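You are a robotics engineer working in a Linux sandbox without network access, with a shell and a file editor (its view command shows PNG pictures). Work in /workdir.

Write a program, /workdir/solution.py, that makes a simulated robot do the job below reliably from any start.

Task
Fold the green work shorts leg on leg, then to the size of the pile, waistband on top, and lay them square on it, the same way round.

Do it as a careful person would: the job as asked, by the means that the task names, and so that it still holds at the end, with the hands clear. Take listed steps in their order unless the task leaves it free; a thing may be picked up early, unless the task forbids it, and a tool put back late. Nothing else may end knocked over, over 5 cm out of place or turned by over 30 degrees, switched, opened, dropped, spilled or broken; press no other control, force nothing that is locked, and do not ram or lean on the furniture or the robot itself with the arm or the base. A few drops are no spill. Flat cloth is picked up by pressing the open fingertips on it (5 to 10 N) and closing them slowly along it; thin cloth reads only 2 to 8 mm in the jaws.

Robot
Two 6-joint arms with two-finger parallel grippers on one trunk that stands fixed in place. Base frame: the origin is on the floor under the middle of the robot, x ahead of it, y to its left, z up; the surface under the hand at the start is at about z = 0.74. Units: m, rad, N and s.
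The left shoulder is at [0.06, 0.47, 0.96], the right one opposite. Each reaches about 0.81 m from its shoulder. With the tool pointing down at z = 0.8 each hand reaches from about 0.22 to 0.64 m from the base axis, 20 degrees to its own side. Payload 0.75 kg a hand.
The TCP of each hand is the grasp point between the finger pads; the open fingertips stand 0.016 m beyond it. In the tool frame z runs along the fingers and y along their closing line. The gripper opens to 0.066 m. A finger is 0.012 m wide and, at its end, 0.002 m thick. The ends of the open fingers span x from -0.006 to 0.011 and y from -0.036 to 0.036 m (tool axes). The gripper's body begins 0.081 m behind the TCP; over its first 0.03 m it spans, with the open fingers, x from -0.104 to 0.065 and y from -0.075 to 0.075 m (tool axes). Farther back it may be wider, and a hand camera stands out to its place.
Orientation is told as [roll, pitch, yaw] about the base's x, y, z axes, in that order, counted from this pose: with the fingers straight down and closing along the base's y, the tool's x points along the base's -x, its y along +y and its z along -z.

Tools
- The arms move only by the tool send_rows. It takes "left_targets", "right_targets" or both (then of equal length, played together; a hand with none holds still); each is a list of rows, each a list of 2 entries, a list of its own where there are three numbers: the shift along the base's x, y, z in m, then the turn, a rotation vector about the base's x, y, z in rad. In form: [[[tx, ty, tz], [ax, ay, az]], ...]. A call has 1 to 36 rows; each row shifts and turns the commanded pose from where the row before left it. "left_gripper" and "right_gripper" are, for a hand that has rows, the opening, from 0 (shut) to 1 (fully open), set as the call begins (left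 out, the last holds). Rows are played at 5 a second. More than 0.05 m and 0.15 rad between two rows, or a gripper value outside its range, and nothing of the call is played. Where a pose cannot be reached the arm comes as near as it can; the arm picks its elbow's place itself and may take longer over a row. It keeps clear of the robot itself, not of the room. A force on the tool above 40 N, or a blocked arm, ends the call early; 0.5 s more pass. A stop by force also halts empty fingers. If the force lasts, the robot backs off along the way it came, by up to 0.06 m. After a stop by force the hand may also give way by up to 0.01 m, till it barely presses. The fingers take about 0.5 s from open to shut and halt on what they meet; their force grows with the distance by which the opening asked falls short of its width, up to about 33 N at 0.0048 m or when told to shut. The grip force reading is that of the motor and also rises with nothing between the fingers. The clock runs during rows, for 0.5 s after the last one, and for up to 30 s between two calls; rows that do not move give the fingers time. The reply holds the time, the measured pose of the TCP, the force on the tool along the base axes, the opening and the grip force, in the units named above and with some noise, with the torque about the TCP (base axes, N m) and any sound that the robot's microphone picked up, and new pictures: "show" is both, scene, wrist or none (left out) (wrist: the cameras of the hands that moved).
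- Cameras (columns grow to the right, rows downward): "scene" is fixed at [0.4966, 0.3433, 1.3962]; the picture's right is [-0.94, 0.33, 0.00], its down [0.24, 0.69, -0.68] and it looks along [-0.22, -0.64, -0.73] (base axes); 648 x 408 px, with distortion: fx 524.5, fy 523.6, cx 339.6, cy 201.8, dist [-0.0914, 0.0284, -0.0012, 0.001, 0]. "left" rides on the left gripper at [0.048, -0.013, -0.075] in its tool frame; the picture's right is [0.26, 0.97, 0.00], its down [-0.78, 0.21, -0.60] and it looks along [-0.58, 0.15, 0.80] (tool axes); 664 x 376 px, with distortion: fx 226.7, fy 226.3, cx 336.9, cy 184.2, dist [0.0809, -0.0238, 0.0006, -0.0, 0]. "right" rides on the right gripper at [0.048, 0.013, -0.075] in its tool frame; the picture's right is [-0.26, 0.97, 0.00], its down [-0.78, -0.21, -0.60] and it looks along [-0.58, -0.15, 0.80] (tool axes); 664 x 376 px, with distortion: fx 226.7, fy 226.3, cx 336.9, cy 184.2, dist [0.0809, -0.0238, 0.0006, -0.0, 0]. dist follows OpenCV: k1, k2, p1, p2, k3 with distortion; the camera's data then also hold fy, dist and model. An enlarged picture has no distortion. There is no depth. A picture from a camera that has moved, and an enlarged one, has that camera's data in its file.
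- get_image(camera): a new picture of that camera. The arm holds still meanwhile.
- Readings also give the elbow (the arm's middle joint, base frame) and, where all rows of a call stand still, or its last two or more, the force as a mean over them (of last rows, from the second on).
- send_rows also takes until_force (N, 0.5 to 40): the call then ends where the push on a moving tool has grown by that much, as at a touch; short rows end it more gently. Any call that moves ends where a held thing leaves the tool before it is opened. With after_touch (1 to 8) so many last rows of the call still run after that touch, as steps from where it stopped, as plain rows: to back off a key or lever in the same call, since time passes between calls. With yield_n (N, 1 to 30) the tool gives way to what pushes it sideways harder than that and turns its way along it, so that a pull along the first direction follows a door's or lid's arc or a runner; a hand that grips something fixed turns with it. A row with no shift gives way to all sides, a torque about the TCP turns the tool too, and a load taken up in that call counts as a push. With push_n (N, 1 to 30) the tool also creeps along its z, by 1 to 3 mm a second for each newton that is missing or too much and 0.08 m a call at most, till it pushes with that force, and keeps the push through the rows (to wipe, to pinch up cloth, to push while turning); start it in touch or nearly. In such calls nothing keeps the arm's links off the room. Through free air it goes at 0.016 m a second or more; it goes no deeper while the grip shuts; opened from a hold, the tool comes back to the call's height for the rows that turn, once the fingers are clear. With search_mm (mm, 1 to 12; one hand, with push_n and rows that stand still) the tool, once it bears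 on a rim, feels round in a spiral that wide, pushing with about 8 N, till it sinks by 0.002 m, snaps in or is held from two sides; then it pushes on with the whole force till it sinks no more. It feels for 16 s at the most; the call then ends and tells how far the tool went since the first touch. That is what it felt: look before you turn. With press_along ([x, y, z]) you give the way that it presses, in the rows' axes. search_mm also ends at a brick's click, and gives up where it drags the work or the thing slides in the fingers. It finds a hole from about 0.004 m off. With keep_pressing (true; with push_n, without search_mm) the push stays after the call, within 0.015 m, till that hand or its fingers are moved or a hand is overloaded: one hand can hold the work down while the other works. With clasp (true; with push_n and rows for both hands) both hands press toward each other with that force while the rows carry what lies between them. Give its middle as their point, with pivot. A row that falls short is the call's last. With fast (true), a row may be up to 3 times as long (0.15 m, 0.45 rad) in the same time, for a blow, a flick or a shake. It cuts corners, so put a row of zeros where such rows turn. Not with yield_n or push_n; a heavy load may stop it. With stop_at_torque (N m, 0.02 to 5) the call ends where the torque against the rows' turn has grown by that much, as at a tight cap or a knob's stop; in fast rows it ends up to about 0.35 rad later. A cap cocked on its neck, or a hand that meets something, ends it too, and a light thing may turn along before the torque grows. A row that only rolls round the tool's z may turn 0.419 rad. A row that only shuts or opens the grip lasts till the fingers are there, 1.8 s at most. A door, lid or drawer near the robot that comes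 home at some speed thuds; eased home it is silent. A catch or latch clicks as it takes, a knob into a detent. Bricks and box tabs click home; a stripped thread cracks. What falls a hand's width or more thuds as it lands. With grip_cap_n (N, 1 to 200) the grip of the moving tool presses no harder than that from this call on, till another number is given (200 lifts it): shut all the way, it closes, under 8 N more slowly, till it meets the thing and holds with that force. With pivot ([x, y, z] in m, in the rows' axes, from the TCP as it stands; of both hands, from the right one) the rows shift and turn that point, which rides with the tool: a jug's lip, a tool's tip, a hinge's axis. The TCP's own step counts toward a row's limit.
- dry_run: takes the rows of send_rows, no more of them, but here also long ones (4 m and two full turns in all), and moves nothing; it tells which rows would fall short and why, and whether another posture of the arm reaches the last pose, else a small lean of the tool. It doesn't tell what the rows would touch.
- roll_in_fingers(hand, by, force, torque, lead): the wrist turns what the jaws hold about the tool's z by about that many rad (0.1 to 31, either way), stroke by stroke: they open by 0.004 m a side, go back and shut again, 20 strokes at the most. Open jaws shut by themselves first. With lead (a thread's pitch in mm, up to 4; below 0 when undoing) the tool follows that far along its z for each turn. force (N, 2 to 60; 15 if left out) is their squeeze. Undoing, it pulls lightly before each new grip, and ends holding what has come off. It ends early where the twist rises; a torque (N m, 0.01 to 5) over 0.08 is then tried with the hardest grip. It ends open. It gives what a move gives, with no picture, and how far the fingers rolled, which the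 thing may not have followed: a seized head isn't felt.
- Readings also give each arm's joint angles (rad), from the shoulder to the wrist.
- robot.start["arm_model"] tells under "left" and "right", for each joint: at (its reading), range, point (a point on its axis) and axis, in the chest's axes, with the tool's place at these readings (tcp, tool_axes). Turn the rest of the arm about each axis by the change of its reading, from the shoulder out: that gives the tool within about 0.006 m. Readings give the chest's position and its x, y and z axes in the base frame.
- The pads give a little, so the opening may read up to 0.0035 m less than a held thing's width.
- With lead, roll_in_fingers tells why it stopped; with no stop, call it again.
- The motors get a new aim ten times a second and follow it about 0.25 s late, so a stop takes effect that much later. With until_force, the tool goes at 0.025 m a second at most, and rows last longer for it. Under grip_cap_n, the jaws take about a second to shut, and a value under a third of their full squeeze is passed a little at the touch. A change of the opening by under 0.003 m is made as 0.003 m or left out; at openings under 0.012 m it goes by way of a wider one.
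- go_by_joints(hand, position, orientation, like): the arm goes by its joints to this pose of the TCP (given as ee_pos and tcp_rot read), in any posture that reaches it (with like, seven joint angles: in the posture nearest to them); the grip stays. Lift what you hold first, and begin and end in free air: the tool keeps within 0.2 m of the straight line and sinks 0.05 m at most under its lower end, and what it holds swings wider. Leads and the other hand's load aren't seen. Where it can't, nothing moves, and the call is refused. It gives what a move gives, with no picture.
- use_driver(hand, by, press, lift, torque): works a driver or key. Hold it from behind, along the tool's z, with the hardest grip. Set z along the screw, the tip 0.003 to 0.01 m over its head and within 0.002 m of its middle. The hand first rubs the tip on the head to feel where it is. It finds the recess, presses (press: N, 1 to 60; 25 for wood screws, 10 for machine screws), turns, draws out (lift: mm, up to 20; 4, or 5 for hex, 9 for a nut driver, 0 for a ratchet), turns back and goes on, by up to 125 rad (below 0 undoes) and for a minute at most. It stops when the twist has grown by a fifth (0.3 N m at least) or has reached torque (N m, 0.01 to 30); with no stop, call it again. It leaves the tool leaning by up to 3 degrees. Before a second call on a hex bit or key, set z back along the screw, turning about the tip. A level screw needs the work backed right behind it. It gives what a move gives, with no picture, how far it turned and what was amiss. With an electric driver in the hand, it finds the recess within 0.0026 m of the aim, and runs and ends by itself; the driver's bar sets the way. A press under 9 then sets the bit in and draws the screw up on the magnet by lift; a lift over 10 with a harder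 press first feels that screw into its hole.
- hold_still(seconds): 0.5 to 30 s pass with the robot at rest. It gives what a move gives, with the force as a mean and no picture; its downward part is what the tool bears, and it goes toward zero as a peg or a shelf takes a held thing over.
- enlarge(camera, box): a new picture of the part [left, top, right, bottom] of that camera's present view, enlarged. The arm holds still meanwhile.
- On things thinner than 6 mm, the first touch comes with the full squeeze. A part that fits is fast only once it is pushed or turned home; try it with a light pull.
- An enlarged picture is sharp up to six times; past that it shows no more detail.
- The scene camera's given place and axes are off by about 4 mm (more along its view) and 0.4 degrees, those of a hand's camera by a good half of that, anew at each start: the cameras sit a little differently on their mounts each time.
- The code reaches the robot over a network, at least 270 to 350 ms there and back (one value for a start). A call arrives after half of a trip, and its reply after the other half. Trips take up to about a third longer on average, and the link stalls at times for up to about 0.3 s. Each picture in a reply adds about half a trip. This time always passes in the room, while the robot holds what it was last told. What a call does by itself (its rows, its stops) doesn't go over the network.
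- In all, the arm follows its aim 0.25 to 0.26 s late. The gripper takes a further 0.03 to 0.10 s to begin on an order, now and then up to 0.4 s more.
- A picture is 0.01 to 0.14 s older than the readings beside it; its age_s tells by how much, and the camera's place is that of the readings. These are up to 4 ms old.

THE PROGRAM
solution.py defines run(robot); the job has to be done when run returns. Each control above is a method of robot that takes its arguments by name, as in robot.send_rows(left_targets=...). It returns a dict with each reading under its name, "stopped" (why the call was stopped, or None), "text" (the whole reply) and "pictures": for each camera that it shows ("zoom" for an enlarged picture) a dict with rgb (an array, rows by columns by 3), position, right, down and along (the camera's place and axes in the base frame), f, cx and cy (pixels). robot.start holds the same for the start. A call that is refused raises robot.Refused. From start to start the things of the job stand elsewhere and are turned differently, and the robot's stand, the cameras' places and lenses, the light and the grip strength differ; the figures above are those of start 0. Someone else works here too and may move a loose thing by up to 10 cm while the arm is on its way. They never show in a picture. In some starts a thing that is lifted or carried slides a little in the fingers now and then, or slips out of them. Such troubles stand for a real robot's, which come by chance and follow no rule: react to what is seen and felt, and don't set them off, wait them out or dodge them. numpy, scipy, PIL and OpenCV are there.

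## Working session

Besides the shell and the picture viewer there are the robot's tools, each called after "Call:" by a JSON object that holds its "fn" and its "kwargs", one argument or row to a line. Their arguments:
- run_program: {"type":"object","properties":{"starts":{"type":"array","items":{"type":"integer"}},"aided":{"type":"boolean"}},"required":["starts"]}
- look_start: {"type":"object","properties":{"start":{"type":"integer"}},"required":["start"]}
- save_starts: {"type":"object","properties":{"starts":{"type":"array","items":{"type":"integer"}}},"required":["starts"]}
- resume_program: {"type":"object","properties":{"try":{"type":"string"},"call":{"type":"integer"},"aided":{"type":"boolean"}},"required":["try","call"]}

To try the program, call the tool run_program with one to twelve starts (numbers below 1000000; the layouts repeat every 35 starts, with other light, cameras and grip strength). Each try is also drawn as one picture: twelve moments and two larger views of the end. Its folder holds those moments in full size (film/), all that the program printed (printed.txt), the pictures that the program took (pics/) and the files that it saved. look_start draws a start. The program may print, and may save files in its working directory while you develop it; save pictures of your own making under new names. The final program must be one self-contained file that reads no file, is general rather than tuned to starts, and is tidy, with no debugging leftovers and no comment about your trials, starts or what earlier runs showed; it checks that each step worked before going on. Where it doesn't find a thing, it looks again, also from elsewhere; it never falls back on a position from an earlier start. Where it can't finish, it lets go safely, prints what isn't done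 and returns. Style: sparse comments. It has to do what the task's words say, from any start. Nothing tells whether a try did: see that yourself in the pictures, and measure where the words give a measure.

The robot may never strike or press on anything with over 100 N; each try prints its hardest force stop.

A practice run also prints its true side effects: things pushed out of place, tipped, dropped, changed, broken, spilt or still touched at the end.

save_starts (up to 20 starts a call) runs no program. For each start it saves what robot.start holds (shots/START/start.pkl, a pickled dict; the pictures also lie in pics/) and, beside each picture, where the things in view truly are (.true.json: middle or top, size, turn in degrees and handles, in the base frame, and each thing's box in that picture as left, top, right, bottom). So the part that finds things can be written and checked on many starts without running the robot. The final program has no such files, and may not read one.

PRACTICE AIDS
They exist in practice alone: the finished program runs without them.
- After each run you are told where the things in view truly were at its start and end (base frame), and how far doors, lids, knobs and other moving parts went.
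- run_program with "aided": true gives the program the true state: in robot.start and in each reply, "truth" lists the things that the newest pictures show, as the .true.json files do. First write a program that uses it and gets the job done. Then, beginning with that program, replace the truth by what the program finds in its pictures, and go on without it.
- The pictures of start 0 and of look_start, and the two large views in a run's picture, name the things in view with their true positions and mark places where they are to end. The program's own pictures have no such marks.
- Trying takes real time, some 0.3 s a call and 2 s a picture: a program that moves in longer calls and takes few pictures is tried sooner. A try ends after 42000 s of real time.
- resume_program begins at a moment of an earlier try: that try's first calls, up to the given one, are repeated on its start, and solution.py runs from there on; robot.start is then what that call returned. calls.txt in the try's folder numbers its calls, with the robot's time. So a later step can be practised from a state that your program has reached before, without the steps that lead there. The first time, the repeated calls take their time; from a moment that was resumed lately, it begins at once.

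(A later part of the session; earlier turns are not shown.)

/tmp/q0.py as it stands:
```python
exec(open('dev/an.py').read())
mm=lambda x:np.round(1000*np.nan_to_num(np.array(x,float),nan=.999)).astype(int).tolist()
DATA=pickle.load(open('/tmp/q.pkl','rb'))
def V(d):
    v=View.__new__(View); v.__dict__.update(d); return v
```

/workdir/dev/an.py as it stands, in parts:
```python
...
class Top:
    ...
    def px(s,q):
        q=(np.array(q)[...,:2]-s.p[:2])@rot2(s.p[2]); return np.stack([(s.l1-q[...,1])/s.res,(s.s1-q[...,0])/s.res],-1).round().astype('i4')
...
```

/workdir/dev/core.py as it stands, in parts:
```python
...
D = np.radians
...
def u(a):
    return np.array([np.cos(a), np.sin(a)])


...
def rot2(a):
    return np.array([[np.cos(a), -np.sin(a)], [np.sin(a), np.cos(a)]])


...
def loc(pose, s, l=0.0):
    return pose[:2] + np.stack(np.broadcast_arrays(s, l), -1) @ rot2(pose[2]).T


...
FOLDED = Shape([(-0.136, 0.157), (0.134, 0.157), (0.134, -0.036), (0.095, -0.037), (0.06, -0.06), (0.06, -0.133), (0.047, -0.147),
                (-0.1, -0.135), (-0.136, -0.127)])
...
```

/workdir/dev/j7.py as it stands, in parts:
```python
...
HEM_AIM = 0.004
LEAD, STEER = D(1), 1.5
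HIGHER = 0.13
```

```bash
cd /workdir; cat dev/core.py; cat dev/rig.py
```

```text
from collections import namedtuple
from contextlib import suppress

import cv2
import numpy as np
from scipy.ndimage import median_filter
from scipy.optimize import least_squares
from scipy.spatial import cKDTree
from scipy.spatial.transform import Rotation as Rot

HANDS = ('left', 'right')
SHOULDER = {'left': np.array([0.06, 0.47, 0.96]), 'right': np.array([0.06, -0.47, 0.96])}
UPPER, FORE, HAND, CRANK = 0.3059, 0.300, 0.1997, 0.1974
DOWN = np.diag([-1.0, 1.0, -1.0])
TIP = np.array([0.0025, 0, 0.016])
HULL = np.array([(x, y, z) for x, w, z in [(0.065, 0.035, -0.081), (0.035, 0.075, -0.081), (-0.035, 0.075, -0.081),
                                           (-0.104, 0.03, -0.081), (0.02, 0.055, -0.04), (0.04, 0.05, -0.15)] for y in (w, -w)])
TURNS = np.stack(np.meshgrid(*[np.linspace(-1, 1, 15)] * 2, [0.0]), -1).reshape(-1, 3)
ZT = 0.742
Z = np.array([0, 0, 1.0])
PRESS = [0, 0, -1]
D = np.radians


# ---------------------------------------------------------------- geometry

def u(a):
    return np.array([np.cos(a), np.sin(a)])


def at(xy, z):
    return np.insert(np.asarray(xy, float)[..., :2], 2, z, -1)


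def rot2(a):
    return np.array([[np.cos(a), -np.sin(a)], [np.sin(a), np.cos(a)]])


def turn(v):
    return Rot.from_rotvec(v).as_matrix()


def between(A, B):
    return Rot.from_matrix(B @ A.T).as_rotvec()


def heading(v):
    return np.arctan2(v[1], v[0])


def wrap(a):
    return (a + np.pi) % (2 * np.pi) - np.pi


def ori(yaw=0.0, pitch=0.0, roll=0.0):
    """Tool axes; pitch leans the fingers toward the heading, roll to its left."""
    return Rot.from_euler('ZXY', [yaw, roll, -pitch]).as_matrix() @ DOWN


def posture(hand, tip, R):
    """Wrist distance, azimuth and the slopes of upper arm and forearm."""
    w = tip - R @ TIP - HAND * R[..., 2] - SHOULDER[hand]
    r = np.hypot(w[..., 0], w[..., 1])
    d = np.hypot(r, w[..., 2])
    upper = np.arctan2(r, w[..., 2]) - np.arccos(np.minimum(1.0, (UPPER**2 + d * d - FORE**2) / (2 * UPPER * d)))
    fore = np.arctan2(r - UPPER * np.sin(upper), w[..., 2] - UPPER * np.cos(upper))
    return d, np.arctan2(w[..., 1], w[..., 0]), upper, fore


def strain(hand, tip, R, sink=0.0):
    """How far a pose exceeds the arm's range or meets the table or the robot's plate."""
    d, az, upper, fore = posture(hand, tip - sink * Z, R)
    ca, sa, cb, sb = np.cos(az), np.sin(az), np.cos(fore), np.sin(fore)
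    B = np.moveaxis(np.array([[sb * ca, sb * sa, cb], [-sa, ca, 0 * ca], [cb * ca, cb * sa, -sb]]), (0, 1), (-2, -1)) @ R
    q5 = np.arctan2(B[..., 1, 2], B[..., 2, 2])
    q6 = np.arccos(np.clip(B[..., 0, 2], -1, 1))
    ax = B[..., 1, :] * np.cos(q5)[..., None] - B[..., 2, :] * np.sin(q5)[..., None]
    q7 = np.arctan2(-ax[..., 0], ax[..., 1])
    hull = tip + (HULL - TIP) @ np.swapaxes(R, -1, -2)
    return np.maximum([d - 0.588, 0.1 * (upper - CRANK - 1.17), 0.1 * (abs(q5) - 1.3), 0.1 * (0.45 - q6), 0.1 * (q6 - 2.1),
                       0.1 * (abs(q7) - 2.8), ZT + 0.015 - hull[..., 2].min(-1),
                       np.minimum(0.183 - hull[..., 0], 0.845 - hull[..., 2]).max(-1)], 0)


def hinges(hand, tip, R, point):
    """Turn and shift at a point of the hand per unit of each joint's and the base's error."""
    _, az, upper, fore = posture(hand, tip, R)
    side = at(u(az + np.pi / 2), 0)
    along = at(np.sin(fore) * u(az), np.cos(fore))
    bend = np.cross(along, R[:, 2])
    A = np.array([Z, side, side, along, bend / np.linalg.norm(bend), R[:, 2]])
    S = SHOULDER[hand]
    P = np.array([S, S, S + UPPER * at(np.sin(upper) * u(az), np.cos(upper))] + [tip - R @ TIP] * 3)
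    return np.block([[A.T, np.zeros((3, 3))], [np.cross(A, point - P).T, np.eye(3)]])


def tool(reading, hand):
    R = Rot.from_euler('xyz', reading[hand + '_tcp_rot']).as_matrix() @ DOWN
    return reading[hand + '_ee_pos'] + R @ TIP, R


# ---------------------------------------------------------------- pictures

class View:
    """A picture with its camera; `place` applies the calibration."""

    def __init__(self, camera, reading):
        pic = reading['pictures'][camera]
        self.camera, self.rgb = camera, pic['rgb']
        self.K = np.array([[pic['f'], 0, pic['cx']], [0, pic.get('fy', pic['f']), pic['cy']], [0, 0, 1]])
        self.dist = np.array(pic.get('dist', np.zeros(5)), float)
        self.o = self.o0 = np.array(pic['position'], float)
        self.A = self.A0 = np.array([pic['right'], pic['down'], pic['along']], float).T
        self.J = np.zeros((6, len(SPREAD)))
        if camera == 'scene':
            self.J[:, 30:] = np.eye(6)
        else:
            k = 15 * HANDS.index(camera)
            self.J[:, k:k + 9] = hinges(camera, *tool(reading, camera), self.o0)
            self.J[:, k + 9:k + 15] = np.kron(np.eye(2), self.A0)

    def place(self, errors):
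        e = self.J @ errors
        self.o, self.A = self.o0 + e[3:], turn(e[:3]) @ self.A0
        return self

    def local(self, px):
        n = cv2.undistortPoints(np.asarray(px, float).reshape(-1, 1, 2), self.K, self.dist).reshape(-1, 2)
        return np.c_[n, np.ones(len(n))]

    def hit(self, local, z):
        d = local @ self.A.T
        return self.o[:2] + d[:, :2] * ((z - self.o[2]) / np.minimum(d[:, 2], -1e-3))[:, None]

    def project(self, P):
        c = (np.asarray(P, float) - self.o) @ self.A
        depth = np.maximum(c[..., 2], 0.01)
        x, y = c[..., 0] / depth, c[..., 1] / depth
        k1, k2, p1, p2, _ = self.dist
        r2 = x * x + y * y
        s = 1 + k1 * r2 + k2 * r2 * r2
        px = np.stack([x * s + 2 * p1 * x * y + p2 * (r2 + 2 * x * x), y * s + p1 * (r2 + 2 * y * y) + 2 * p2 * x * y], -1)
        px = px * self.K.diagonal()[:2] + self.K[:2, 2]
        px[(c[..., 2] < 0.01) | (r2 > 3.2)] = -99
        return px

    def inside(self, px, margin=0):
        h, w = self.rgb.shape[:2]
        return (px[..., 0] >= margin) & (px[..., 1] >= margin) & (px[..., 0] < w - 1 - margin) & (px[..., 1] < h - 1 - margin)

    def sample(self, image, px):
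        h, w = image.shape[:2]
        return image[np.clip(np.rint(px[..., 1]).astype(int), 0, h - 1), np.clip(np.rint(px[..., 0]).astype(int), 0, w - 1)]

    def white(self):
        """The colour cast, from the brightest part of the table."""
        P = np.stack(np.meshgrid(np.arange(0.22, 0.78, 0.006), np.arange(-0.72, 0.5, 0.006), [ZT]), -1).reshape(-1, 3)
        px = self.project(P)
        c = self.sample(cv2.blur(self.rgb, (3, 3)), px[self.inside(px)]).astype(float)
        c = c[c.max(1) < 253] if (c.max(1) < 253).mean() > 0.5 else c
        w = np.log(np.median(c[c.min(1) >= np.percentile(c.min(1), 92)], 0) + 2)
        return w - w[1]

    def segment(self, white):
        L = np.log(cv2.GaussianBlur(self.rgb.astype('f4'), (0, 0), 1.0) + 2) - white.astype('f4')
        self.light, g, y = L[..., 1], L[..., 1] - L[..., 0], L[..., 1] - L[..., 2]
        self.green = clean((g > 0.035) & (y > 0.13) & (g + 0.6 * y > 0.15) & (g < 0.3) & (self.light > 3.2))
        self.tan = clean((g < 0.01) & (y - g > 0.17) & (y > 0.09) & (self.light > 3.9))
        self.rim = self.outline(self.green, np.exp(self.light), 5)
        self.tan_rim = self.outline(self.tan, np.exp(L[..., 2]) - np.exp(L[..., 0]), 12)
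        return self

    def outline(self, mask, field, reach):
        """Rays through the mask's edge where a lighter ground is within reach, and those a pixel outward and a pixel onward."""
        pts, normals = [np.zeros((0, 2))], [np.zeros((0, 2))]
        k = np.arange(-5, reach + 0.1, 0.5)
        for c in cv2.findContours(mask, cv2.RETR_LIST, cv2.CHAIN_APPROX_NONE)[0]:
            c = c[:, 0].astype(float)
            if len(c) < 50:
                continue
            t = np.roll(c, -3, 0) - np.roll(c, 3, 0)
            n = np.c_[-t[:, 1], t[:, 0]] / np.maximum(np.linalg.norm(t, axis=1), 1e-6)[:, None]
            q = (c[:, None] + k[None, :, None] * n[:, None]).astype('f4')
            light, rise = (cv2.remap(f, q[..., 0], q[..., 1], cv2.INTER_LINEAR, borderMode=cv2.BORDER_REPLICATE) for f in (self.light, field))
            ok = self.inside(c, 6) & (light[:, -3:].mean(1) > light[:, :3].mean(1) + 1 / reach)
            slope = np.maximum(np.diff(rise[:, :21], axis=1), 0)**2 + 1e-9
            pts.append((c + ((slope * (k[1:21] - 0.25)).sum(1) / slope.sum(1))[:, None] * n)[ok][::3])
            normals.append(n[ok][::3])
        pts, normals = np.vstack(pts), np.vstack(normals)
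        if len(pts) < 10:
            return np.zeros((3, 0, 3))
        return self.local(pts), self.local(pts + normals), self.local(pts + normals @ rot2(np.pi / 2))

    def edges(self, rim, low, high):
        """Edge points of a slab between two levels, their outward normals and the size of a pixel there."""
        g, outward, onward = (self.hit(rays, low) for rays in rim)
        n = (onward - g) @ rot2(np.pi / 2)
        n /= np.linalg.norm(n, axis=1, keepdims=True) + 1e-12
        far = ((g - self.o[:2]) * n).sum(1) > 0
        return np.where(far[:, None], self.hit(rim[0], high), g), n, abs(((outward - g) * n).sum(1))


def clean(mask, k=5):
    disc = cv2.getStructuringElement(cv2.MORPH_ELLIPSE, (k, k))
    return cv2.morphologyEx(cv2.morphologyEx(mask.astype('u1'), cv2.MORPH_OPEN, disc), cv2.MORPH_CLOSE, np.ones((3, 3), 'u1'))


class Shape:
    def __init__(self, polygon):
        self.polygon = np.asarray(polygon, float)
        sign = np.sign(cv2.contourArea(self.polygon.astype('f4'), True))
        P, N = [], []
        for a, b in zip(self.polygon, np.roll(self.polygon, -1, 0)):
            length = np.linalg.norm(b - a)
            k = int(length / 0.002) + 1
            P.append(a + (b - a) * ((np.arange(k) + 0.5) / k)[:, None])
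            N.append(np.tile(sign * np.array([b[1] - a[1], a[0] - b[0]]) / length, (k, 1)))
        self.P, self.N = np.vstack(P), np.vstack(N)
        self.tree = cKDTree(np.c_[self.P, 0.02 * self.N])

    def match(self, pose, g, n):
        """Nearest like-facing outline points: their distance, the offset along their normals, the normals."""
        R = rot2(pose[2])
        p = (g - pose[:2]) @ R
        gap, i = self.tree.query(np.c_[p, 0.02 * n @ R])
        return gap, ((p - self.P[i]) * self.N[i]).sum(1), self.N[i] @ R.T


def loc(pose, s, l=0.0):
    return pose[:2] + np.stack(np.broadcast_arrays(s, l), -1) @ rot2(pose[2]).T


# Half of the shorts' outline, from the hem line toward the waist and from the centre seam outward.
HALF = np.array([(0.188, 0), (0.185, 0.006), (0.175, 0.0125), (0.16, 0.017), (-0.002, 0.034), (-0.003, 0.321), (0.16, 0.306),
                 (0.175, 0.302), (0.19, 0.29), (0.21, 0.289), (0.26, 0.28), (0.3, 0.2695), (0.34, 0.255), (0.38, 0.237),
                 (0.41, 0.221), (0.44, 0.204), (0.48, 0.204), (0.48, 0)])
FLAT = Shape(np.vstack([HALF, HALF[-2:0:-1] * [1, -1]]))
SEAT = Shape(np.vstack([HALF[8:], HALF[-2:7:-1] * [1, -1]]))
SIDE = {'left': 1, 'right': -1}
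LEG = {h: Shape(HALF[:9] * [1, k]) for h, k in SIDE.items()}
HALVED = Shape(HALF * [1, -1])
# Folded shorts, from their middle toward the waistband and toward the centre seam.
FOLDED = Shape([(-0.136, 0.157), (0.134, 0.157), (0.134, -0.036), (0.095, -0.037), (0.06, -0.06), (0.06, -0.133), (0.047, -0.147),
                (-0.1, -0.135), (-0.136, -0.127)])

# Likely errors: per arm six joints, the base and the camera's mount; then the scene camera.
MOUNT = [0.004] * 3 + [0.002] * 3
SPREAD = np.array(([0.005, 0.006, 0.008, 0.048, 0.025, 0.05] + [0.004] * 3 + MOUNT) * 2 + [0.007] * 3 + [0.004] * 3)


def calibrate(looks, poses, errors, scales=(0.03, 0.02, 0.012, 0.008, 0.005, 0.003, 0.002, 0.002, 0.002)):
    """Fits the arms' and cameras' errors and the flat shorts' pose at each look to all their outlines."""
    m, poses = len(SPREAD), np.array(poses, float)
    size = m + poses.size
    for scale in scales:
        H, b = np.zeros((size, size)), np.zeros(size)
        H[:m, :m], b[:m] = np.diag(SPREAD**-2), -errors / SPREAD**2
        H[m:, m:] = np.eye(poses.size) * 100
        for i, views in enumerate(looks):
            own = slice(m + 3 * i, m + 3 * i + 3)
            for view in views:
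                g, n, pixel = view.place(errors).edges(view.rim, ZT - 0.001, ZT - 0.001)
                gap, r, N = FLAT.match(poses[i], g, n)
                sigma = np.hypot(0.7 * pixel, 0.001)
                w = (gap < 0.02 + 3 * scale) * (pixel < 0.01) / (5 * sigma)**2 / (1 + (r / np.maximum(scale, sigma))**2)
                ray = np.c_[g - view.o[:2], np.full(len(g), ZT - view.o[2])]
                lift = np.c_[N, -(N * ray[:, :2]).sum(1) / ray[:, 2]]
                arm = g - poses[i, :2]
                G = np.zeros((len(g), size))
                G[:, :m] = np.c_[np.cross(ray, lift), lift] @ view.J
                G[:, own] = np.c_[-N, N[:, 0] * arm[:, 1] - N[:, 1] * arm[:, 0]]
                H += G.T @ (w[:, None] * G)
                b -= G.T @ (w * r)
            if i:
                G = np.zeros((3, size))
                G[:, own], G[:, own.start - 3:own.start] = np.eye(3), -np.eye(3)
                r = poses[i] - poses[i - 1]
                w = np.array([1, 1, 0.1]) / 0.0005**2 / (1 + (np.linalg.norm(r * [1, 1, 0.3]) / (0.5 * scale))**4)
                H += G.T @ (w[:, None] * G)
                b -= G.T @ (w * r)
        step = np.linalg.solve(H, b)
        errors, poses = errors + step[:m], poses + step[m:].reshape(-1, 3)
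    return errors, poses


def gather(views, low, high, part='rim'):
    """The sharp edge points of several views, with normals and weights."""
    g, n, pixel = (np.concatenate(x) for x in zip(*[v.edges(getattr(v, part), low, high) for v in views]))
    keep = pixel < 0.01
    return g[keep], n[keep], np.hypot(pixel[keep], 0.002)**-2


def refine(shape, edges, pose, scales=(0.02, 0.012, 0.008, 0.005, 0.004, 0.003)):
    g, n, weight = edges
    for scale in scales:
        gap, r, N = shape.match(pose, g, n)
        w = (gap < 0.015 + 2 * scale) * weight / (1 + (r / scale)**2)
        arm = g - pose[:2]
        G = np.c_[N, N[:, 1] * arm[:, 0] - N[:, 0] * arm[:, 1]]
        pose = pose + np.linalg.solve(G.T @ (w[:, None] * G) + np.diag([3e5, 3e5, 1e4]), G.T @ (w * r))
    return pose


def support(shape, edges, pose, tolerance=0.008):
    """The share of the shape's outline that edges were seen on, and the share of the edges near it that lie on it."""
    g, n, _ = edges
    gap, r, _ = shape.match(pose, g, n)
    on = (gap < 0.025) & (abs(r) < tolerance)
    if not on.any():
        return 0.0, 0.0
    seen = cKDTree((g[on] - pose[:2]) @ rot2(pose[2])).query(shape.P)[0] < tolerance + 0.006
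    return seen.mean(), on.sum() / (gap < 0.08).sum()


def locate(shape, edges, guess, span=(0.15, 0.15, 0.3)):
    """The pose within a span of the guess at which the shape suits the edges best."""
    near = np.linalg.norm(edges[0] - guess[:2], axis=1) < np.linalg.norm(shape.P, axis=1).max() + 1.5 * max(span[:2])
    g, n = (x[near][::max(1, near.sum() // 200)] for x in edges[:2])
    best = []
    for da in np.linspace(-span[2], span[2], 1 + 2 * int(np.ceil(span[2] / 0.08))):
        R = rot2(guess[2] + da)
        i, j = np.nonzero(n @ R @ shape.N[::3].T > 0.93)
        votes = g[i] - shape.P[::3][j] @ R.T - guess[:2]
        bins = [np.arange(-s - 0.03, s + 0.031, 0.01) for s in span[:2]]
        count = cv2.GaussianBlur(np.histogram2d(*votes.T, bins)[0], (0, 0), 1.0)
        a, b = np.unravel_index(count.argmax(), count.shape)
        best.append((count[a, b], bins[0][a] + 0.005, bins[1][b] + 0.005, da))
    poses = [refine(shape, edges, guess + np.array(b[1:])) for b in sorted(best)[-3:]]
    return max(poses, key=lambda pose: support(shape, edges, pose)[0])


def border(edges, point, facing, length, depth=0.04):
    """How far out a straight border lies at the point, and how it is turned; None if too little of it shows."""
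    g, n, weight = edges
    p = (g - point) @ rot2(facing)
    keep = (n @ u(facing) > 0.9) & (abs(p[:, 0]) < depth) & (abs(p[:, 1]) < length / 2)
    if keep.sum() < 8 or np.ptp(p[keep, 1]) < 0.3 * length:
        return None
    G, out, line = np.c_[np.ones(keep.sum()), -p[keep, 1]], p[keep, 0], np.array([np.median(p[keep, 0]), 0])
    for scale in (0.015, 0.008, 0.004, 0.003):
        w = weight[keep] / (1 + ((out - G @ line) / scale)**2)
        line = np.linalg.solve(G.T @ (w[:, None] * G), G.T @ (w * out))
    return line


def bounds(pose, edges):
    """The rectangle round folded shorts that lie near the pose: its pose, its size, and the waistband's slant in it."""
    lines = [border(edges, loc(pose, s, l), pose[2] + D(facing), length) for s, l, facing, length in
             ((0.134, 0.06, 0, 0.17), (0, 0.157, 90, 0.24), (-0.136, 0.04, 180, 0.2))]
    slants = np.array([0.0 if line is None else line[1] for line in lines])
    swing = slants @ [0.25, 0.45, 0.3]
    R = rot2(pose[2] + swing)
    p, n = (edges[0] - pose[:2]) @ R, edges[1] @ R
    box = np.array([[-0.136, -0.147], [0.134, 0.157]])
    for end, axis in np.ndindex(2, 2):
        sign = 2 * end - 1
        near = (sign * n[:, axis] > 0.8) & (abs(p[:, axis] - box[end, axis]) < 0.045) & (abs(p[:, 1 - axis]) < 0.19)
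        if near.sum() > 7:
            box[end, axis] = sign * np.percentile(sign * p[near, axis], 85)
    return np.r_[pose[:2] + R @ box.mean(0), pose[2] + swing], box[1] - box[0], slants[0] - swing


def seam(view, pose, length):
    """The thin line that runs ahead from near the pose: its pose there, and its contrast."""
    s, l = np.arange(0, length, 0.001), np.arange(-0.06, 0.0601, 0.0005)
    px = view.project(at(loc(pose, s[:, None], l), ZT + 0.002)).astype('f4')
    light = cv2.remap(view.light, px[..., 0], px[..., 1], cv2.INTER_LINEAR, borderMode=cv2.BORDER_REPLICATE)
    ridge = light - median_filter(light, (1, 49), mode='nearest')
    ridge = cv2.GaussianBlur(np.minimum(np.maximum(-ridge, ridge - 0.15).clip(0), 0.3), (0, 0), 2) * view.inside(px)
    slopes = np.arange(-0.5, 0.501, 0.02)
    columns = np.clip(np.arange(len(l)) + np.rint(2000 * slopes[:, None, None] * s[:, None]).astype(int), 0, len(l) - 1)
    score = np.sqrt(ridge[np.arange(len(s))[:, None], columns]).mean(1)**2 * (abs(l) < 0.04)
    i, j = np.unravel_index(score.argmax(), score.shape)
    weight = np.maximum(score[i] - 0.5 * score[i, j], 0) * (abs(l - l[j]) < 0.012)
    return np.r_[loc(pose, 0, weight @ l / weight.sum()), pose[2] + np.arctan(slopes[i])], score[i, j]


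def hem_edge(view, line, side):
    """Where the cloth begins beside the line."""
    s = np.arange(-0.06, 0.015, 0.001)
    px = view.project(at(loc(line, s, side * np.arange(0.02, 0.041, 0.002)[:, None]), ZT + 0.001))
    return np.median(np.where(view.sample(view.green, px) * view.inside(px), s, s[-1]).min(1))


# ---------------------------------------------------------------- motion

class Rig:
    """The two arms, driven in calibrated coordinates. A pose is (fingertips' middle, tool axes)."""

    def __init__(self, robot):
        self.robot, self.now = robot, robot.start
        self.errors = np.zeros(len(SPREAD))
        self.aim = {h: tool(self.now, h) for h in HANDS}
        self.whites = {c: View(c, self.now).white() for c in self.now['pictures']}

    def shifted(self, hand, tip, R, sign):
        """From a pose as read to the true one (sign 1), or back (sign -1)."""
        k = 15 * HANDS.index(hand)
        p, C = tip, R
        for _ in range(1 if sign > 0 else 3):
            e = sign * hinges(hand, p, C, p) @ self.errors[k:k + 9]
            p, C = tip + e[3:], turn(e[:3]) @ R
        return p, C

    def pose(self, hand):
        return self.shifted(hand, *tool(self.now, hand), 1)

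    def goal(self, hand):
        return self.shifted(hand, *self.aim[hand], 1)

    def width(self, hand):
        return self.now[hand + '_width']

    def holds(self, hand):
        return 0.001 < self.width(hand) < 0.03

    def strain(self, hand, tip, R, sink=0.0):
        return strain(hand, *self.shifted(hand, tip, R, -1), sink).sum()

    def lean(self, hand, tip, R, sink=0.0, cost=(1, 1, 1)):
        """The pose with the least lean from R that the arm can take."""
        p, C = self.shifted(hand, tip, R, -1)
        best = np.zeros(3)
        if strain(hand, p, C, sink).any():
            for span in (1.0, 0.25, 0.06, 0.015):
                v = best + span * TURNS
                best = v[np.argmin(((v * cost)**2).sum(1) + 300 * strain(hand, p, C @ turn(v), sink).sum(0))]
        return tip, R @ turn(best)

    def view(self, camera):
        reading = self.now if camera in self.now['pictures'] else self.robot.get_image(camera=camera)
        return View(camera, {**self.now, 'pictures': reading['pictures']}).place(self.errors).segment(self.whites[camera])

    def views(self):
        return [self.view(camera) for camera in self.whites]

    def send(self, **call):
        self.now = self.robot.send_rows(**call)
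        return not (self.now['stopped'] or 'out of reach' in self.now['text'])

    def move(self, paths, step=0.048, grip=None, hold=0, show='none', **options):
        """Plays each hand's list of poses, in step with each other. False if the call ended early."""
        paths = {h: [self.aim[h]] + [self.shifted(h, *q, -1) for q in (p if isinstance(p, list) else [p])] for h, p in paths.items()}
        legs = max(map(len, paths.values()))
        paths = {h: p + p[-1:] * (legs - len(p)) for h, p in paths.items()}
        spins = {h: np.array([between(a[1], b[1]) for a, b in zip(p, p[1:])]) for h, p in paths.items()}
        length = np.zeros(legs - 1)
        for h, p in paths.items():
            spin = np.linalg.norm(spins[h], axis=1)
            length = np.maximum(length, (np.linalg.norm(np.diff([q[0] for q in p], axis=0), axis=1) + 0.02 * spin) / step)
            length = np.maximum(length, spin / 0.145)
        marks = np.r_[0, np.cumsum(length + 1e-6)]
        count = int(np.ceil(marks[-1]))
        place = np.interp(np.linspace(0, marks[-1], count + 1), marks, np.arange(legs))
        leg = np.minimum(place.astype(int), legs - 2)
        rows = {}
        for h, p in paths.items():
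            Rs = [turn(spins[h][i] * k) @ p[i][1] for i, k in zip(leg, place - leg)]
            tcps = [p[i][0] + k * (p[i + 1][0] - p[i][0]) - R @ TIP for i, k, R in zip(leg, place - leg, Rs)]
            rows[h] = [[(tcps[i + 1] - tcps[i]).tolist(), between(Rs[i], Rs[i + 1]).tolist()] for i in range(count)]
            rows[h] += [[[0, 0, 0], [0, 0, 0]]] * hold
        for i in range(0, count + hold, 36):
            call = {h + '_targets': r[i:i + 36] for h, r in rows.items()}
            if grip is not None:
                call.update({h + '_gripper': grip[h] if isinstance(grip, dict) else grip for h in rows})
            if not self.send(show=show if i + 36 >= count + hold else 'none', **call, **options):
                self.settle(paths)
                return False
        self.aim.update({h: p[-1] for h, p in paths.items()})
        if 'push_n' in options:
            for h in paths:
                self.aim[h] = at(self.aim[h][0], tool(self.now, h)[0][2] - 0.008), self.aim[h][1]
        return True

    def settle(self, hands):
        """Counts the next move from where the hands are, so that it makes up for their lag."""
        self.aim.update({h: tool(self.now, h) for h in hands})

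    def stay(self, hands, **options):
        return self.move({h: self.goal(h) for h in hands}, **options)

    def rise(self, hands, dz, **options):
        return self.move({h: self.lean(h, self.goal(h)[0] + dz * Z, self.goal(h)[1]) for h in hands}, **options)

    def release(self, hands):
        self.stay(hands, grip=0.8)
        self.rise(hands, 0.1)

    def route(self, hand, tip, R):
        """A way to the pose on which the wrist turns within its range."""
        start = self.goal(hand)
        yaws = [heading(C[:2, 1] @ rot2(np.pi / 2)) for C in (start[1], R)]
        arms = [heading(p - SHOULDER[hand]) for p in (start[0], tip)]
        swing = wrap(yaws[1] - arms[1]) - wrap(yaws[0] - arms[0]) + arms[1] - arms[0]
        ks = np.linspace(0, 1, 2 + int(abs(swing) / 0.9))[1:-1]
        return [self.lean(hand, start[0] + k * (tip - start[0]), ori(yaws[0] + k * swing)) for k in ks] + [self.lean(hand, tip, R)]

    def look(self, **stands):
        """Pictures from the given (place, height, yaw, pitch) of each open hand."""
        paths = {h: self.route(h, at(xy, z), ori(yaw, pitch)) for h, (xy, z, yaw, pitch) in stands.items()}
        self.move(paths, grip=1, hold=1, show='both')
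        return self.views()

    def hover(self, spots, opening, height=0.03, **options):
        paths = {h: self.route(h, p + (height + 0.04) * Z, R) + [(p + height * Z, R)] for h, (p, R) in spots.items()}
        return self.move(paths, grip=opening, **options)

    def press(self, spots, force):
        self.settle(spots)
        aims = {h: (p + at(-0.004 * u(heading(p - SHOULDER[h])), 0.004), R) for h, (p, R) in spots.items()}
        return self.move(aims, step=0.015, hold=3, push_n=force, press_along=PRESS)

    def stroke(self, paths, step):
        """Slides the cloth under the shut fingertips."""
        first = {h: p[0] for h, p in paths.items()}
        self.hover(first, 0)
        self.press(first, 2)
        self.move({h: [(at(p, self.goal(h)[0][2]), R) for p, R in path[1:]] for h, path in paths.items()}, step=step, push_n=2, press_along=PRESS)
        self.rise(paths, 0.08)

    def spot(self, hand, xy, yaw, pitch=0.0, stiffness=1.5, z=ZT + 0.001):
        """The pose on the cloth nearest to the given yaw and pitch that keeps both fingertips level."""
        tip = at(xy, z)
        p, C = self.shifted(hand, tip, ori(yaw, pitch), -1)
        a, b = (x.ravel() for x in np.meshgrid(D(np.arange(-30, 31, 2)), D(np.arange(-50, 51, 2))))
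        Rs = Rot.from_euler('ZY', np.c_[yaw + a, -pitch - b]).as_matrix() @ DOWN
        cost = (stiffness * a)**2 + b**2 + 300 * strain(hand, p, C @ ori(yaw, pitch).T @ Rs, 0.022).sum(0)
        return tip, Rs[cost.argmin()]

    def pinch(self, spots, force):
        self.press(spots, force)
        for _ in range(2):
            off = {h: np.arcsin(R[2, 1]) - np.arcsin(self.pose(h)[1][2, 1]) for h, (_, R) in spots.items()}
            if max(map(abs, off.values())) > D(0.45):
                self.move({h: (self.goal(h)[0], self.goal(h)[1] @ turn([-1.2 * off[h], 0, 0])) for h in spots}, hold=1, push_n=force, press_along=PRESS)
        for opening in (0.8, 0.6, 0.4, 0):
            self.stay(spots, grip=opening)
```

```bash
cd /workdir; cat dev/dbg.py dev/w1.py dev/build.py; cat /tmp/q8.py; cat /tmp/f5.py
```

```text
import time, pickle, sys
np.set_printoptions(precision=4, suppress=True, linewidth=220)
_print = print
def print(*a):
    _print(*a, file=open('out.txt', 'a'))
def angs(R):
    a = np.degrees(Rot.from_matrix(R @ DOWN).as_euler('ZXY'))
    return np.array([a[0], -a[2], a[1]]).round(1)
LOG = []; T0 = time.time()
_send, _move = Rig.send, Rig.move
def send(s, **c):
    ok = _send(s, **c); LOG.append(dict(s.now, errors=s.errors.copy())); return ok
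def move(s, paths, **k):
    want = {h: (p[-1] if isinstance(p, list) else p) for h, p in paths.items()}
    ok = _move(s, paths, **k); L = s.now
    f = sys._getframe(1); tag = f.f_code.co_name + '<' + f.f_back.f_code.co_name
    extra = [l for l in L['text'].split('\n') if l and not l.startswith(('left_', 'right_', 't:', 'chest', 'left joints allow', 'right joints allow', 'pictures'))]
    print(f"[{len(LOG)} {tag}] t={L['t']} wall={time.time()-T0:.0f} {L['stopped'] or ''} {extra or ''}")
    for h in paths:
        p, R = s.pose(h)
        print('   ', h[0], p.round(3), angs(R), 'err', (1000*(p - want[h][0])).round(0), np.degrees(between(want[h][1], R) @ R).round(1), 'F', L[h + '_ft_force'], 'Tx', round(L[h + '_wrist_torque'] @ R[:, 0], 2), 'w', L[h + '_width'])
    t = truth(s)
    if t and L['pictures']: print('    T', np.array(t['own_corners']).round(3).tolist(), 'neck', t['neck'], 'top', t['top_z'], 'open', t['lies_open'])
    return ok
Rig.send, Rig.move = send, move
def truth(s, name='green'):
    for t in s.now.get('truth') or []:
        if t['name'].startswith(name) and (name == 'green' or t['centre'][2] > 0.757): return t
def save():
    pickle.dump(LOG, open('log.pkl', 'wb'))
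def variant(robot, table):
    p = robot.start['pictures']['scene']['position']
    return min(table, key=lambda k: np.linalg.norm(np.array(CAMS[k]) - p))
def note(*a):
    def f(x):
        if isinstance(x, dict): return {k: f(v) for k, v in x.items()}
        if isinstance(x, (list, tuple)): return [f(v) for v in x]
        if isinstance(x, np.ndarray): return x.round(4).tolist()
        if isinstance(x, (float, np.floating)): return round(float(x), 4)
        return x
    print('==', *[f(x) for x in a]); NOTES.append((len(LOG), f(a)))
NOTES = []
def save():
    pickle.dump(LOG, open('log.pkl', 'wb')); pickle.dump(NOTES, open('notes.pkl', 'wb'))

_run = run
def run(robot):
    try:
        _run(robot)
    finally:
        save()
import sys, pickle, glob, os
cams={int(os.path.basename(d)):[round(float(x),4) for x in pickle.load(open(d+'/start.pkl','rb'))['pictures']['scene']['position']] for d in glob.glob('shots/*')}
open('solution.py','w').write(''.join(open(f).read()+'\n' for f in sys.argv[1:])+'\nCAMS = '+repr(cams)+'\n')
exec(open('/tmp/q0.py').read())
import matplotlib; matplotlib.use('Agg'); import matplotlib.pyplot as plt
src=open('dev/j5.py').read(); exec(src[src.index('def tow_path'):src.index('def watch')].replace('tow_path','old_path'))
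src=open('dev/j7.py').read(); exec(src[src.index('def trailing'):src.index('def watch')])
by={d['r']:d for d in DATA}; fig,ax=plt.subplots(2,4,figsize=(16,8))
for a,r in zip(ax.ravel(),('022_8','023_35','023_54','023_66','023_58','023_44','023_57','023_68')):
    d=by[r.replace('_','_start')]; pile=d['pile']; h=d['hitch']; g=lambda q:(q-pile[:2])@rot2(pile[2])
    P=np.vstack([FOLDED.polygon,FOLDED.polygon[:1]]); a.plot(-P[:,1],P[:,0],'k'); t=r
    for c,STEER in (('r',0),('b',2.5),('g',1.5),('c',1.0)):
        pl,an=(tow_path if STEER else old_path)(d['pk'],pile+[0,0,D(1)],h)
        q=g(pl); a.plot(-q[:,1],q[:,0],c+'.-'); q=g(pl+0.17*u(an-0.33).T); a.plot(-q[:,1],q[:,0],c+':')
        ahead=np.r_[np.cumsum(np.linalg.norm(np.diff(pl[::-1],axis=0),axis=1))[::-1],0]
        t+=' %d/%d'%(np.degrees(np.interp(0.09,ahead[::-1],an[::-1])-pile[2]),1000*np.linalg.norm(pl[-1]-loc(pile+[0,0,D(1)],*h)))
    a.set_title(t); a.set_aspect('equal')
plt.tight_layout(); plt.savefig('dev/o.png',dpi=90)
import sys; sys.path.insert(0,'dev')
from fake import *
src=open('solution.py').read().replace('max(stayed) < 0.5','True')
VERB=len(sys.argv)==2
class Refused(Exception): pass
Fake.Refused=Refused
for s in sys.argv[1:]:
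    g={}; exec(src,g); D=np.radians
    g['save']=lambda:None; g['print']=lambda *a:print(*a) if (VERB and not str(a[0]).startswith('    T')) or (len(a)>1 and a[1] in('tow','reach')) or len(a)==1 and a[0][:3] in('Not','The') else None
    g['seam']=lambda v,q,l:(q,1); g['hem_edge']=lambda *a:-0.015; g['bare_beside']=lambda *a:0
    P={'0':[.515,-.634,-.175],'33':[.36,-.44,.17],'31':[.438,-.55,D(-16)],'19':[.611,-.426,D(-8)],'8':[.36,-.56,D(0)],'7':[.44,-.54,.37]}
    def survey(rig):
        p=np.array([.22,.04,0]); g['locate']=lambda sh,e,q,sp=0:q; g['refine']=lambda sh,e,q:q; g['border']=lambda *a:None; g['support']=lambda *a:(1,1)
        g['bounds']=lambda q,e:(q+[0.008,-0.006,-0.09],np.array([.274,.31]),0.); return p,np.array(P[s])
    g['survey']=survey
    f=Fake(g,s); g['variant']=lambda r,t:8; g['run'](f); print('   t',f.t)
```

```bash
cd /workdir; cat > /tmp/q8.py <<'EOF'
exec(open('/tmp/q0.py').read())
import cv2
src=open('dev/j5.py').read(); exec(src[src.index('def tow_path'):src.index('def watch')].replace('tow_path','old_path'))
src=open('dev/j7.py').read(); exec(src[src.index('def trailing'):src.index('def watch')])
by={d['r']:d for d in DATA}; tiles=[]
for r in ('022_8','023_35','023_54','023_66','023_58','023_44','023_57','023_68'):
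    d=by[r.replace('_','_start')]; pile=d['pile']; h=d['hitch']; g=lambda q:(q-pile[:2])@rot2(pile[2])
    im=np.full((400,400,3),255,'u1'); px=lambda q:np.rint(np.c_[260-450*q[:,1],280-450*q[:,0]]).astype('i4')
    cv2.polylines(im,[px(FOLDED.polygon)],True,(0,0,0),1); t=r
    for c,STEER in (((0,0,255),0),((255,0,0),2.5),((0,160,0),1.5),((200,200,0),1.0)):
        pl,an=(tow_path if STEER else old_path)(d['pk'],pile+[0,0,D(1)],h)
        cv2.polylines(im,[px(g(pl))],False,c,2); cv2.polylines(im,[px(g(pl+0.17*u(an-0.33).T))],False,c,1)
        ahead=np.r_[np.cumsum(np.linalg.norm(np.diff(pl[::-1],axis=0),axis=1))[::-1],0]
        t+=' %d/%d'%(np.degrees(np.interp(0.09,ahead[::-1],an[::-1])-pile[2]),1000*np.linalg.norm(pl[-1]-loc(pile+[0,0,D(1)],*h)))
    cv2.putText(im,t,(5,390),0,0.5,(0,0,0),1); tiles.append(im)
cv2.imwrite('dev/o.png',np.vstack([np.hstack(tiles[:4]),np.hstack(tiles[4:])]))
EOF
python3 /tmp/q8.py && echo ok
```

```text
ok
```

View /workdir/dev/o.png

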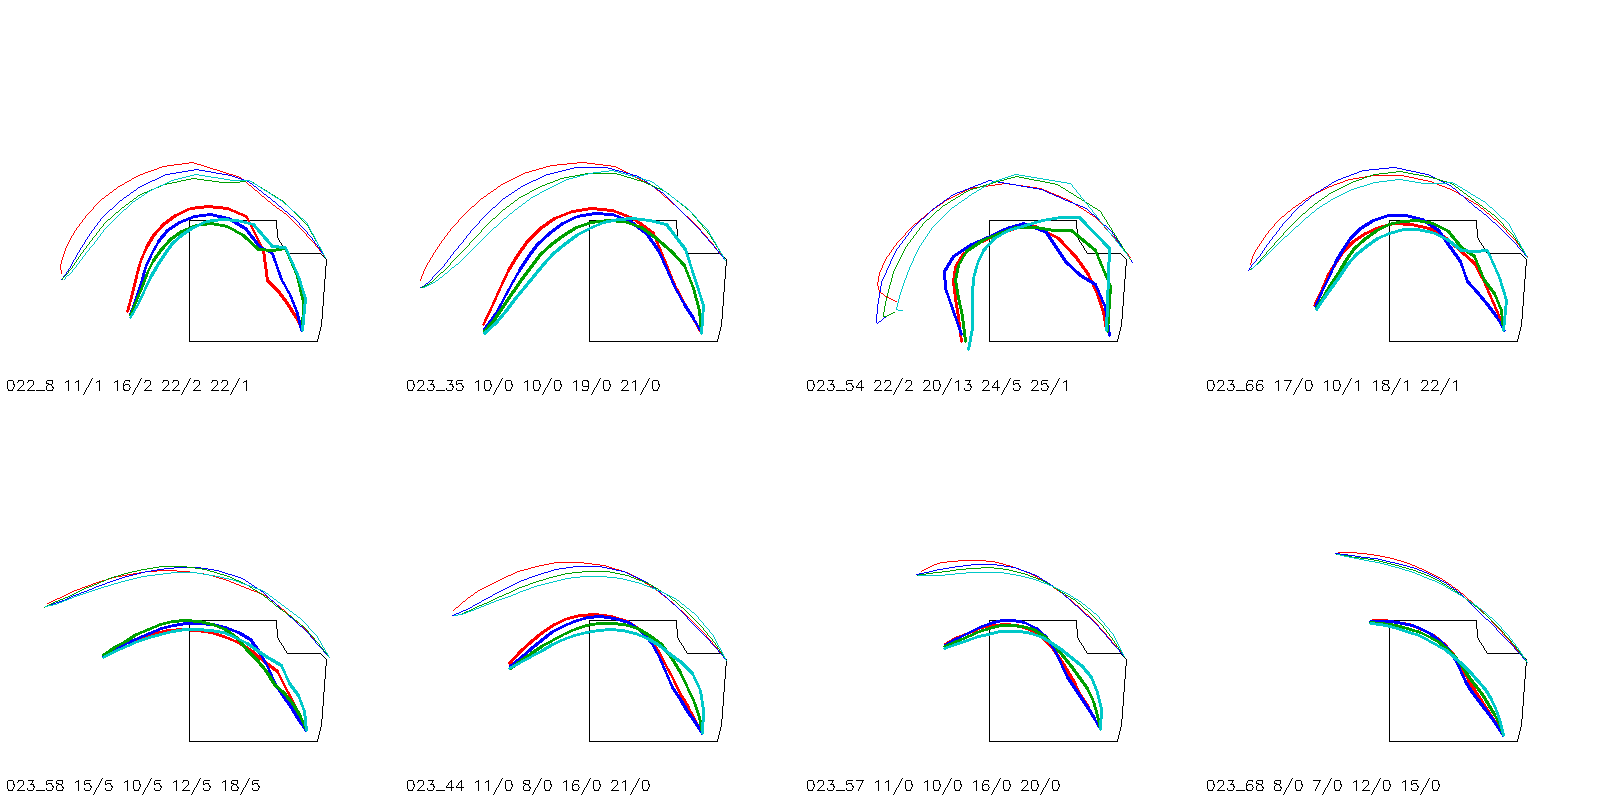

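```bash
cd /workdir; sed -i 's/LEAD, STEER = D(1), 1.5/LEAD, STEER = D(1), 2.0/' dev/j7.py; python3 dev/build.py dev/core.py dev/rig.py dev/dbg.py dev/j7.py dev/w1.py; sed -i 's/q+\[0.008,-0.006,-0.09\]/q+[0.002,-0.002,-0.01]/' /tmp/f5.py; time python3 /tmp/f5.py 19 0 33 31 8 7 2>&1 | cut -c1-200 | tail -60
```

```text
== tow [-0.125, -0.0839] [0.452, -0.6876, 0.8237] [0.452, -0.6876] 1.6941 None 7 2 0.003
== tow [-0.125, -0.0839] [0.3786, -0.6975, 0.797] [0.3786, -0.6975] -9.0268 None 4 3 0.0029
The shorts lie folded on the pile.
   t 109.09999999999998
== reach [0.0, 0.0] [0.2598, 0.0512] 0.6377
   !! hands 0.21442114732277662
   !! hands 0.2145367700958416
   !! hands 0.2148288281911447
   !! hands 0.2148288281911447
   !! hands 0.2148288281911447
   !! hands 0.2148288281911447
   !! hands 0.21613027040193689
== tow [-0.125, -0.0839] [0.45, -0.3819, 0.848] [0.45, -0.3819] 53.1536 None 18 7 0.0023
== tow [-0.125, -0.0839] [0.3814, -0.4483, 0.84] [0.3814, -0.4483] 30.7963 None 11 3 0.0023
== tow [-0.125, -0.0839] [0.3084, -0.507, 0.8214] [0.3084, -0.507] 18.167 None 7 3 0.0023
== tow [-0.125, -0.0839] [0.2525, -0.5456, 0.797] [0.2525, -0.5456] 10.7403 None 4 3 0.0023
The shorts lie folded on the pile.
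   t 106.29999999999997
== reach [0.0, 0.0] [0.2598, 0.0512] 0.6377
   !! hands 0.2149198392127496
   !! hands 0.2150241733644998
   !! hands 0.21529352978119398
   !! hands 0.21529352978119398
   !! hands 0.21529352978119398
   !! hands 0.21529352978119398
   !! hands 0.21649247889758302
== tow [-0.125, -0.0839] [0.5566, -0.5682, 0.848] [0.5566, -0.5682] 46.2901 None 19 12 0.0012
== tow [-0.125, -0.0839] [0.4222, -0.5985, 0.84] [0.4222, -0.5985] 9.2739 None 11 4 0.0016
== tow [-0.125, -0.0839] [0.3519, -0.6123, 0.8185] [0.3519, -0.6123] -2.5197 None 5 2 0.0012
== tow [-0.125, -0.0839] [0.2944, -0.5971, 0.797] [0.2944, -0.5971] -15.0 None 4 3 0.001
The shorts lie folded on the pile.
   t 109.09999999999998
== reach [0.0, 0.0] [0.2598, 0.0512] 0.6377
   !! hands 0.2149198392127496
   !! hands 0.2150241733644998
   !! hands 0.21529352978119398
   !! hands 0.21529352978119398
   !! hands 0.21529352978119398
   !! hands 0.21529352978119398
   !! hands 0.21649247889758302
== tow [-0.125, -0.0839] [0.4582, -0.5273, 0.848] [0.4582, -0.5273] 44.5673 None 20 11 0.0024
== tow [-0.125, -0.0839] [0.3833, -0.5814, 0.84] [0.3833, -0.5814] 23.418 None 11 3 0.0026
== tow [-0.125, -0.0839] [0.2938, -0.6181, 0.8199] [0.2938, -0.6181] 7.4646 None 7 3 0.0027
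== tow [-0.125, -0.0839] [0.2365, -0.6461, 0.797] [0.2365, -0.6461] 1.0 None 4 3 0.0026
The shorts lie folded on the pile.
   t 106.89999999999998
== reach [0.0, 0.0] [0.2598, 0.0512] 0.6377
   !! hands 0.2149198392127496
   !! hands 0.2150241733644999
   !! hands 0.21529352978119398
   !! hands 0.21529352978119398
   !! hands 0.21529352978119398
   !! hands 0.21529352978119398
   !! hands 0.21649247889758302
== tow [-0.125, -0.0839] [0.5134, -0.4719, 0.848] [0.5134, -0.4719] 61.9146 None 20 10 0.0023
== tow [-0.125, -0.0839] [0.4579, -0.5469, 0.84] [0.4579, -0.5469] 40.4853 None 11 3 0.0024
== tow [-0.125, -0.0839] [0.3996, -0.6164, 0.8204] [0.3996, -0.6164] 28.7144 None 7 3 0.0024
== tow [-0.125, -0.0839] [0.3557, -0.6648, 0.797] [0.3557, -0.6648] 22.1994 None 4 3 0.0024
The shorts lie folded on the pile.
   t 106.29999999999998
real	0m5.101s
user	0m5.129s
sys	0m0.259s
```

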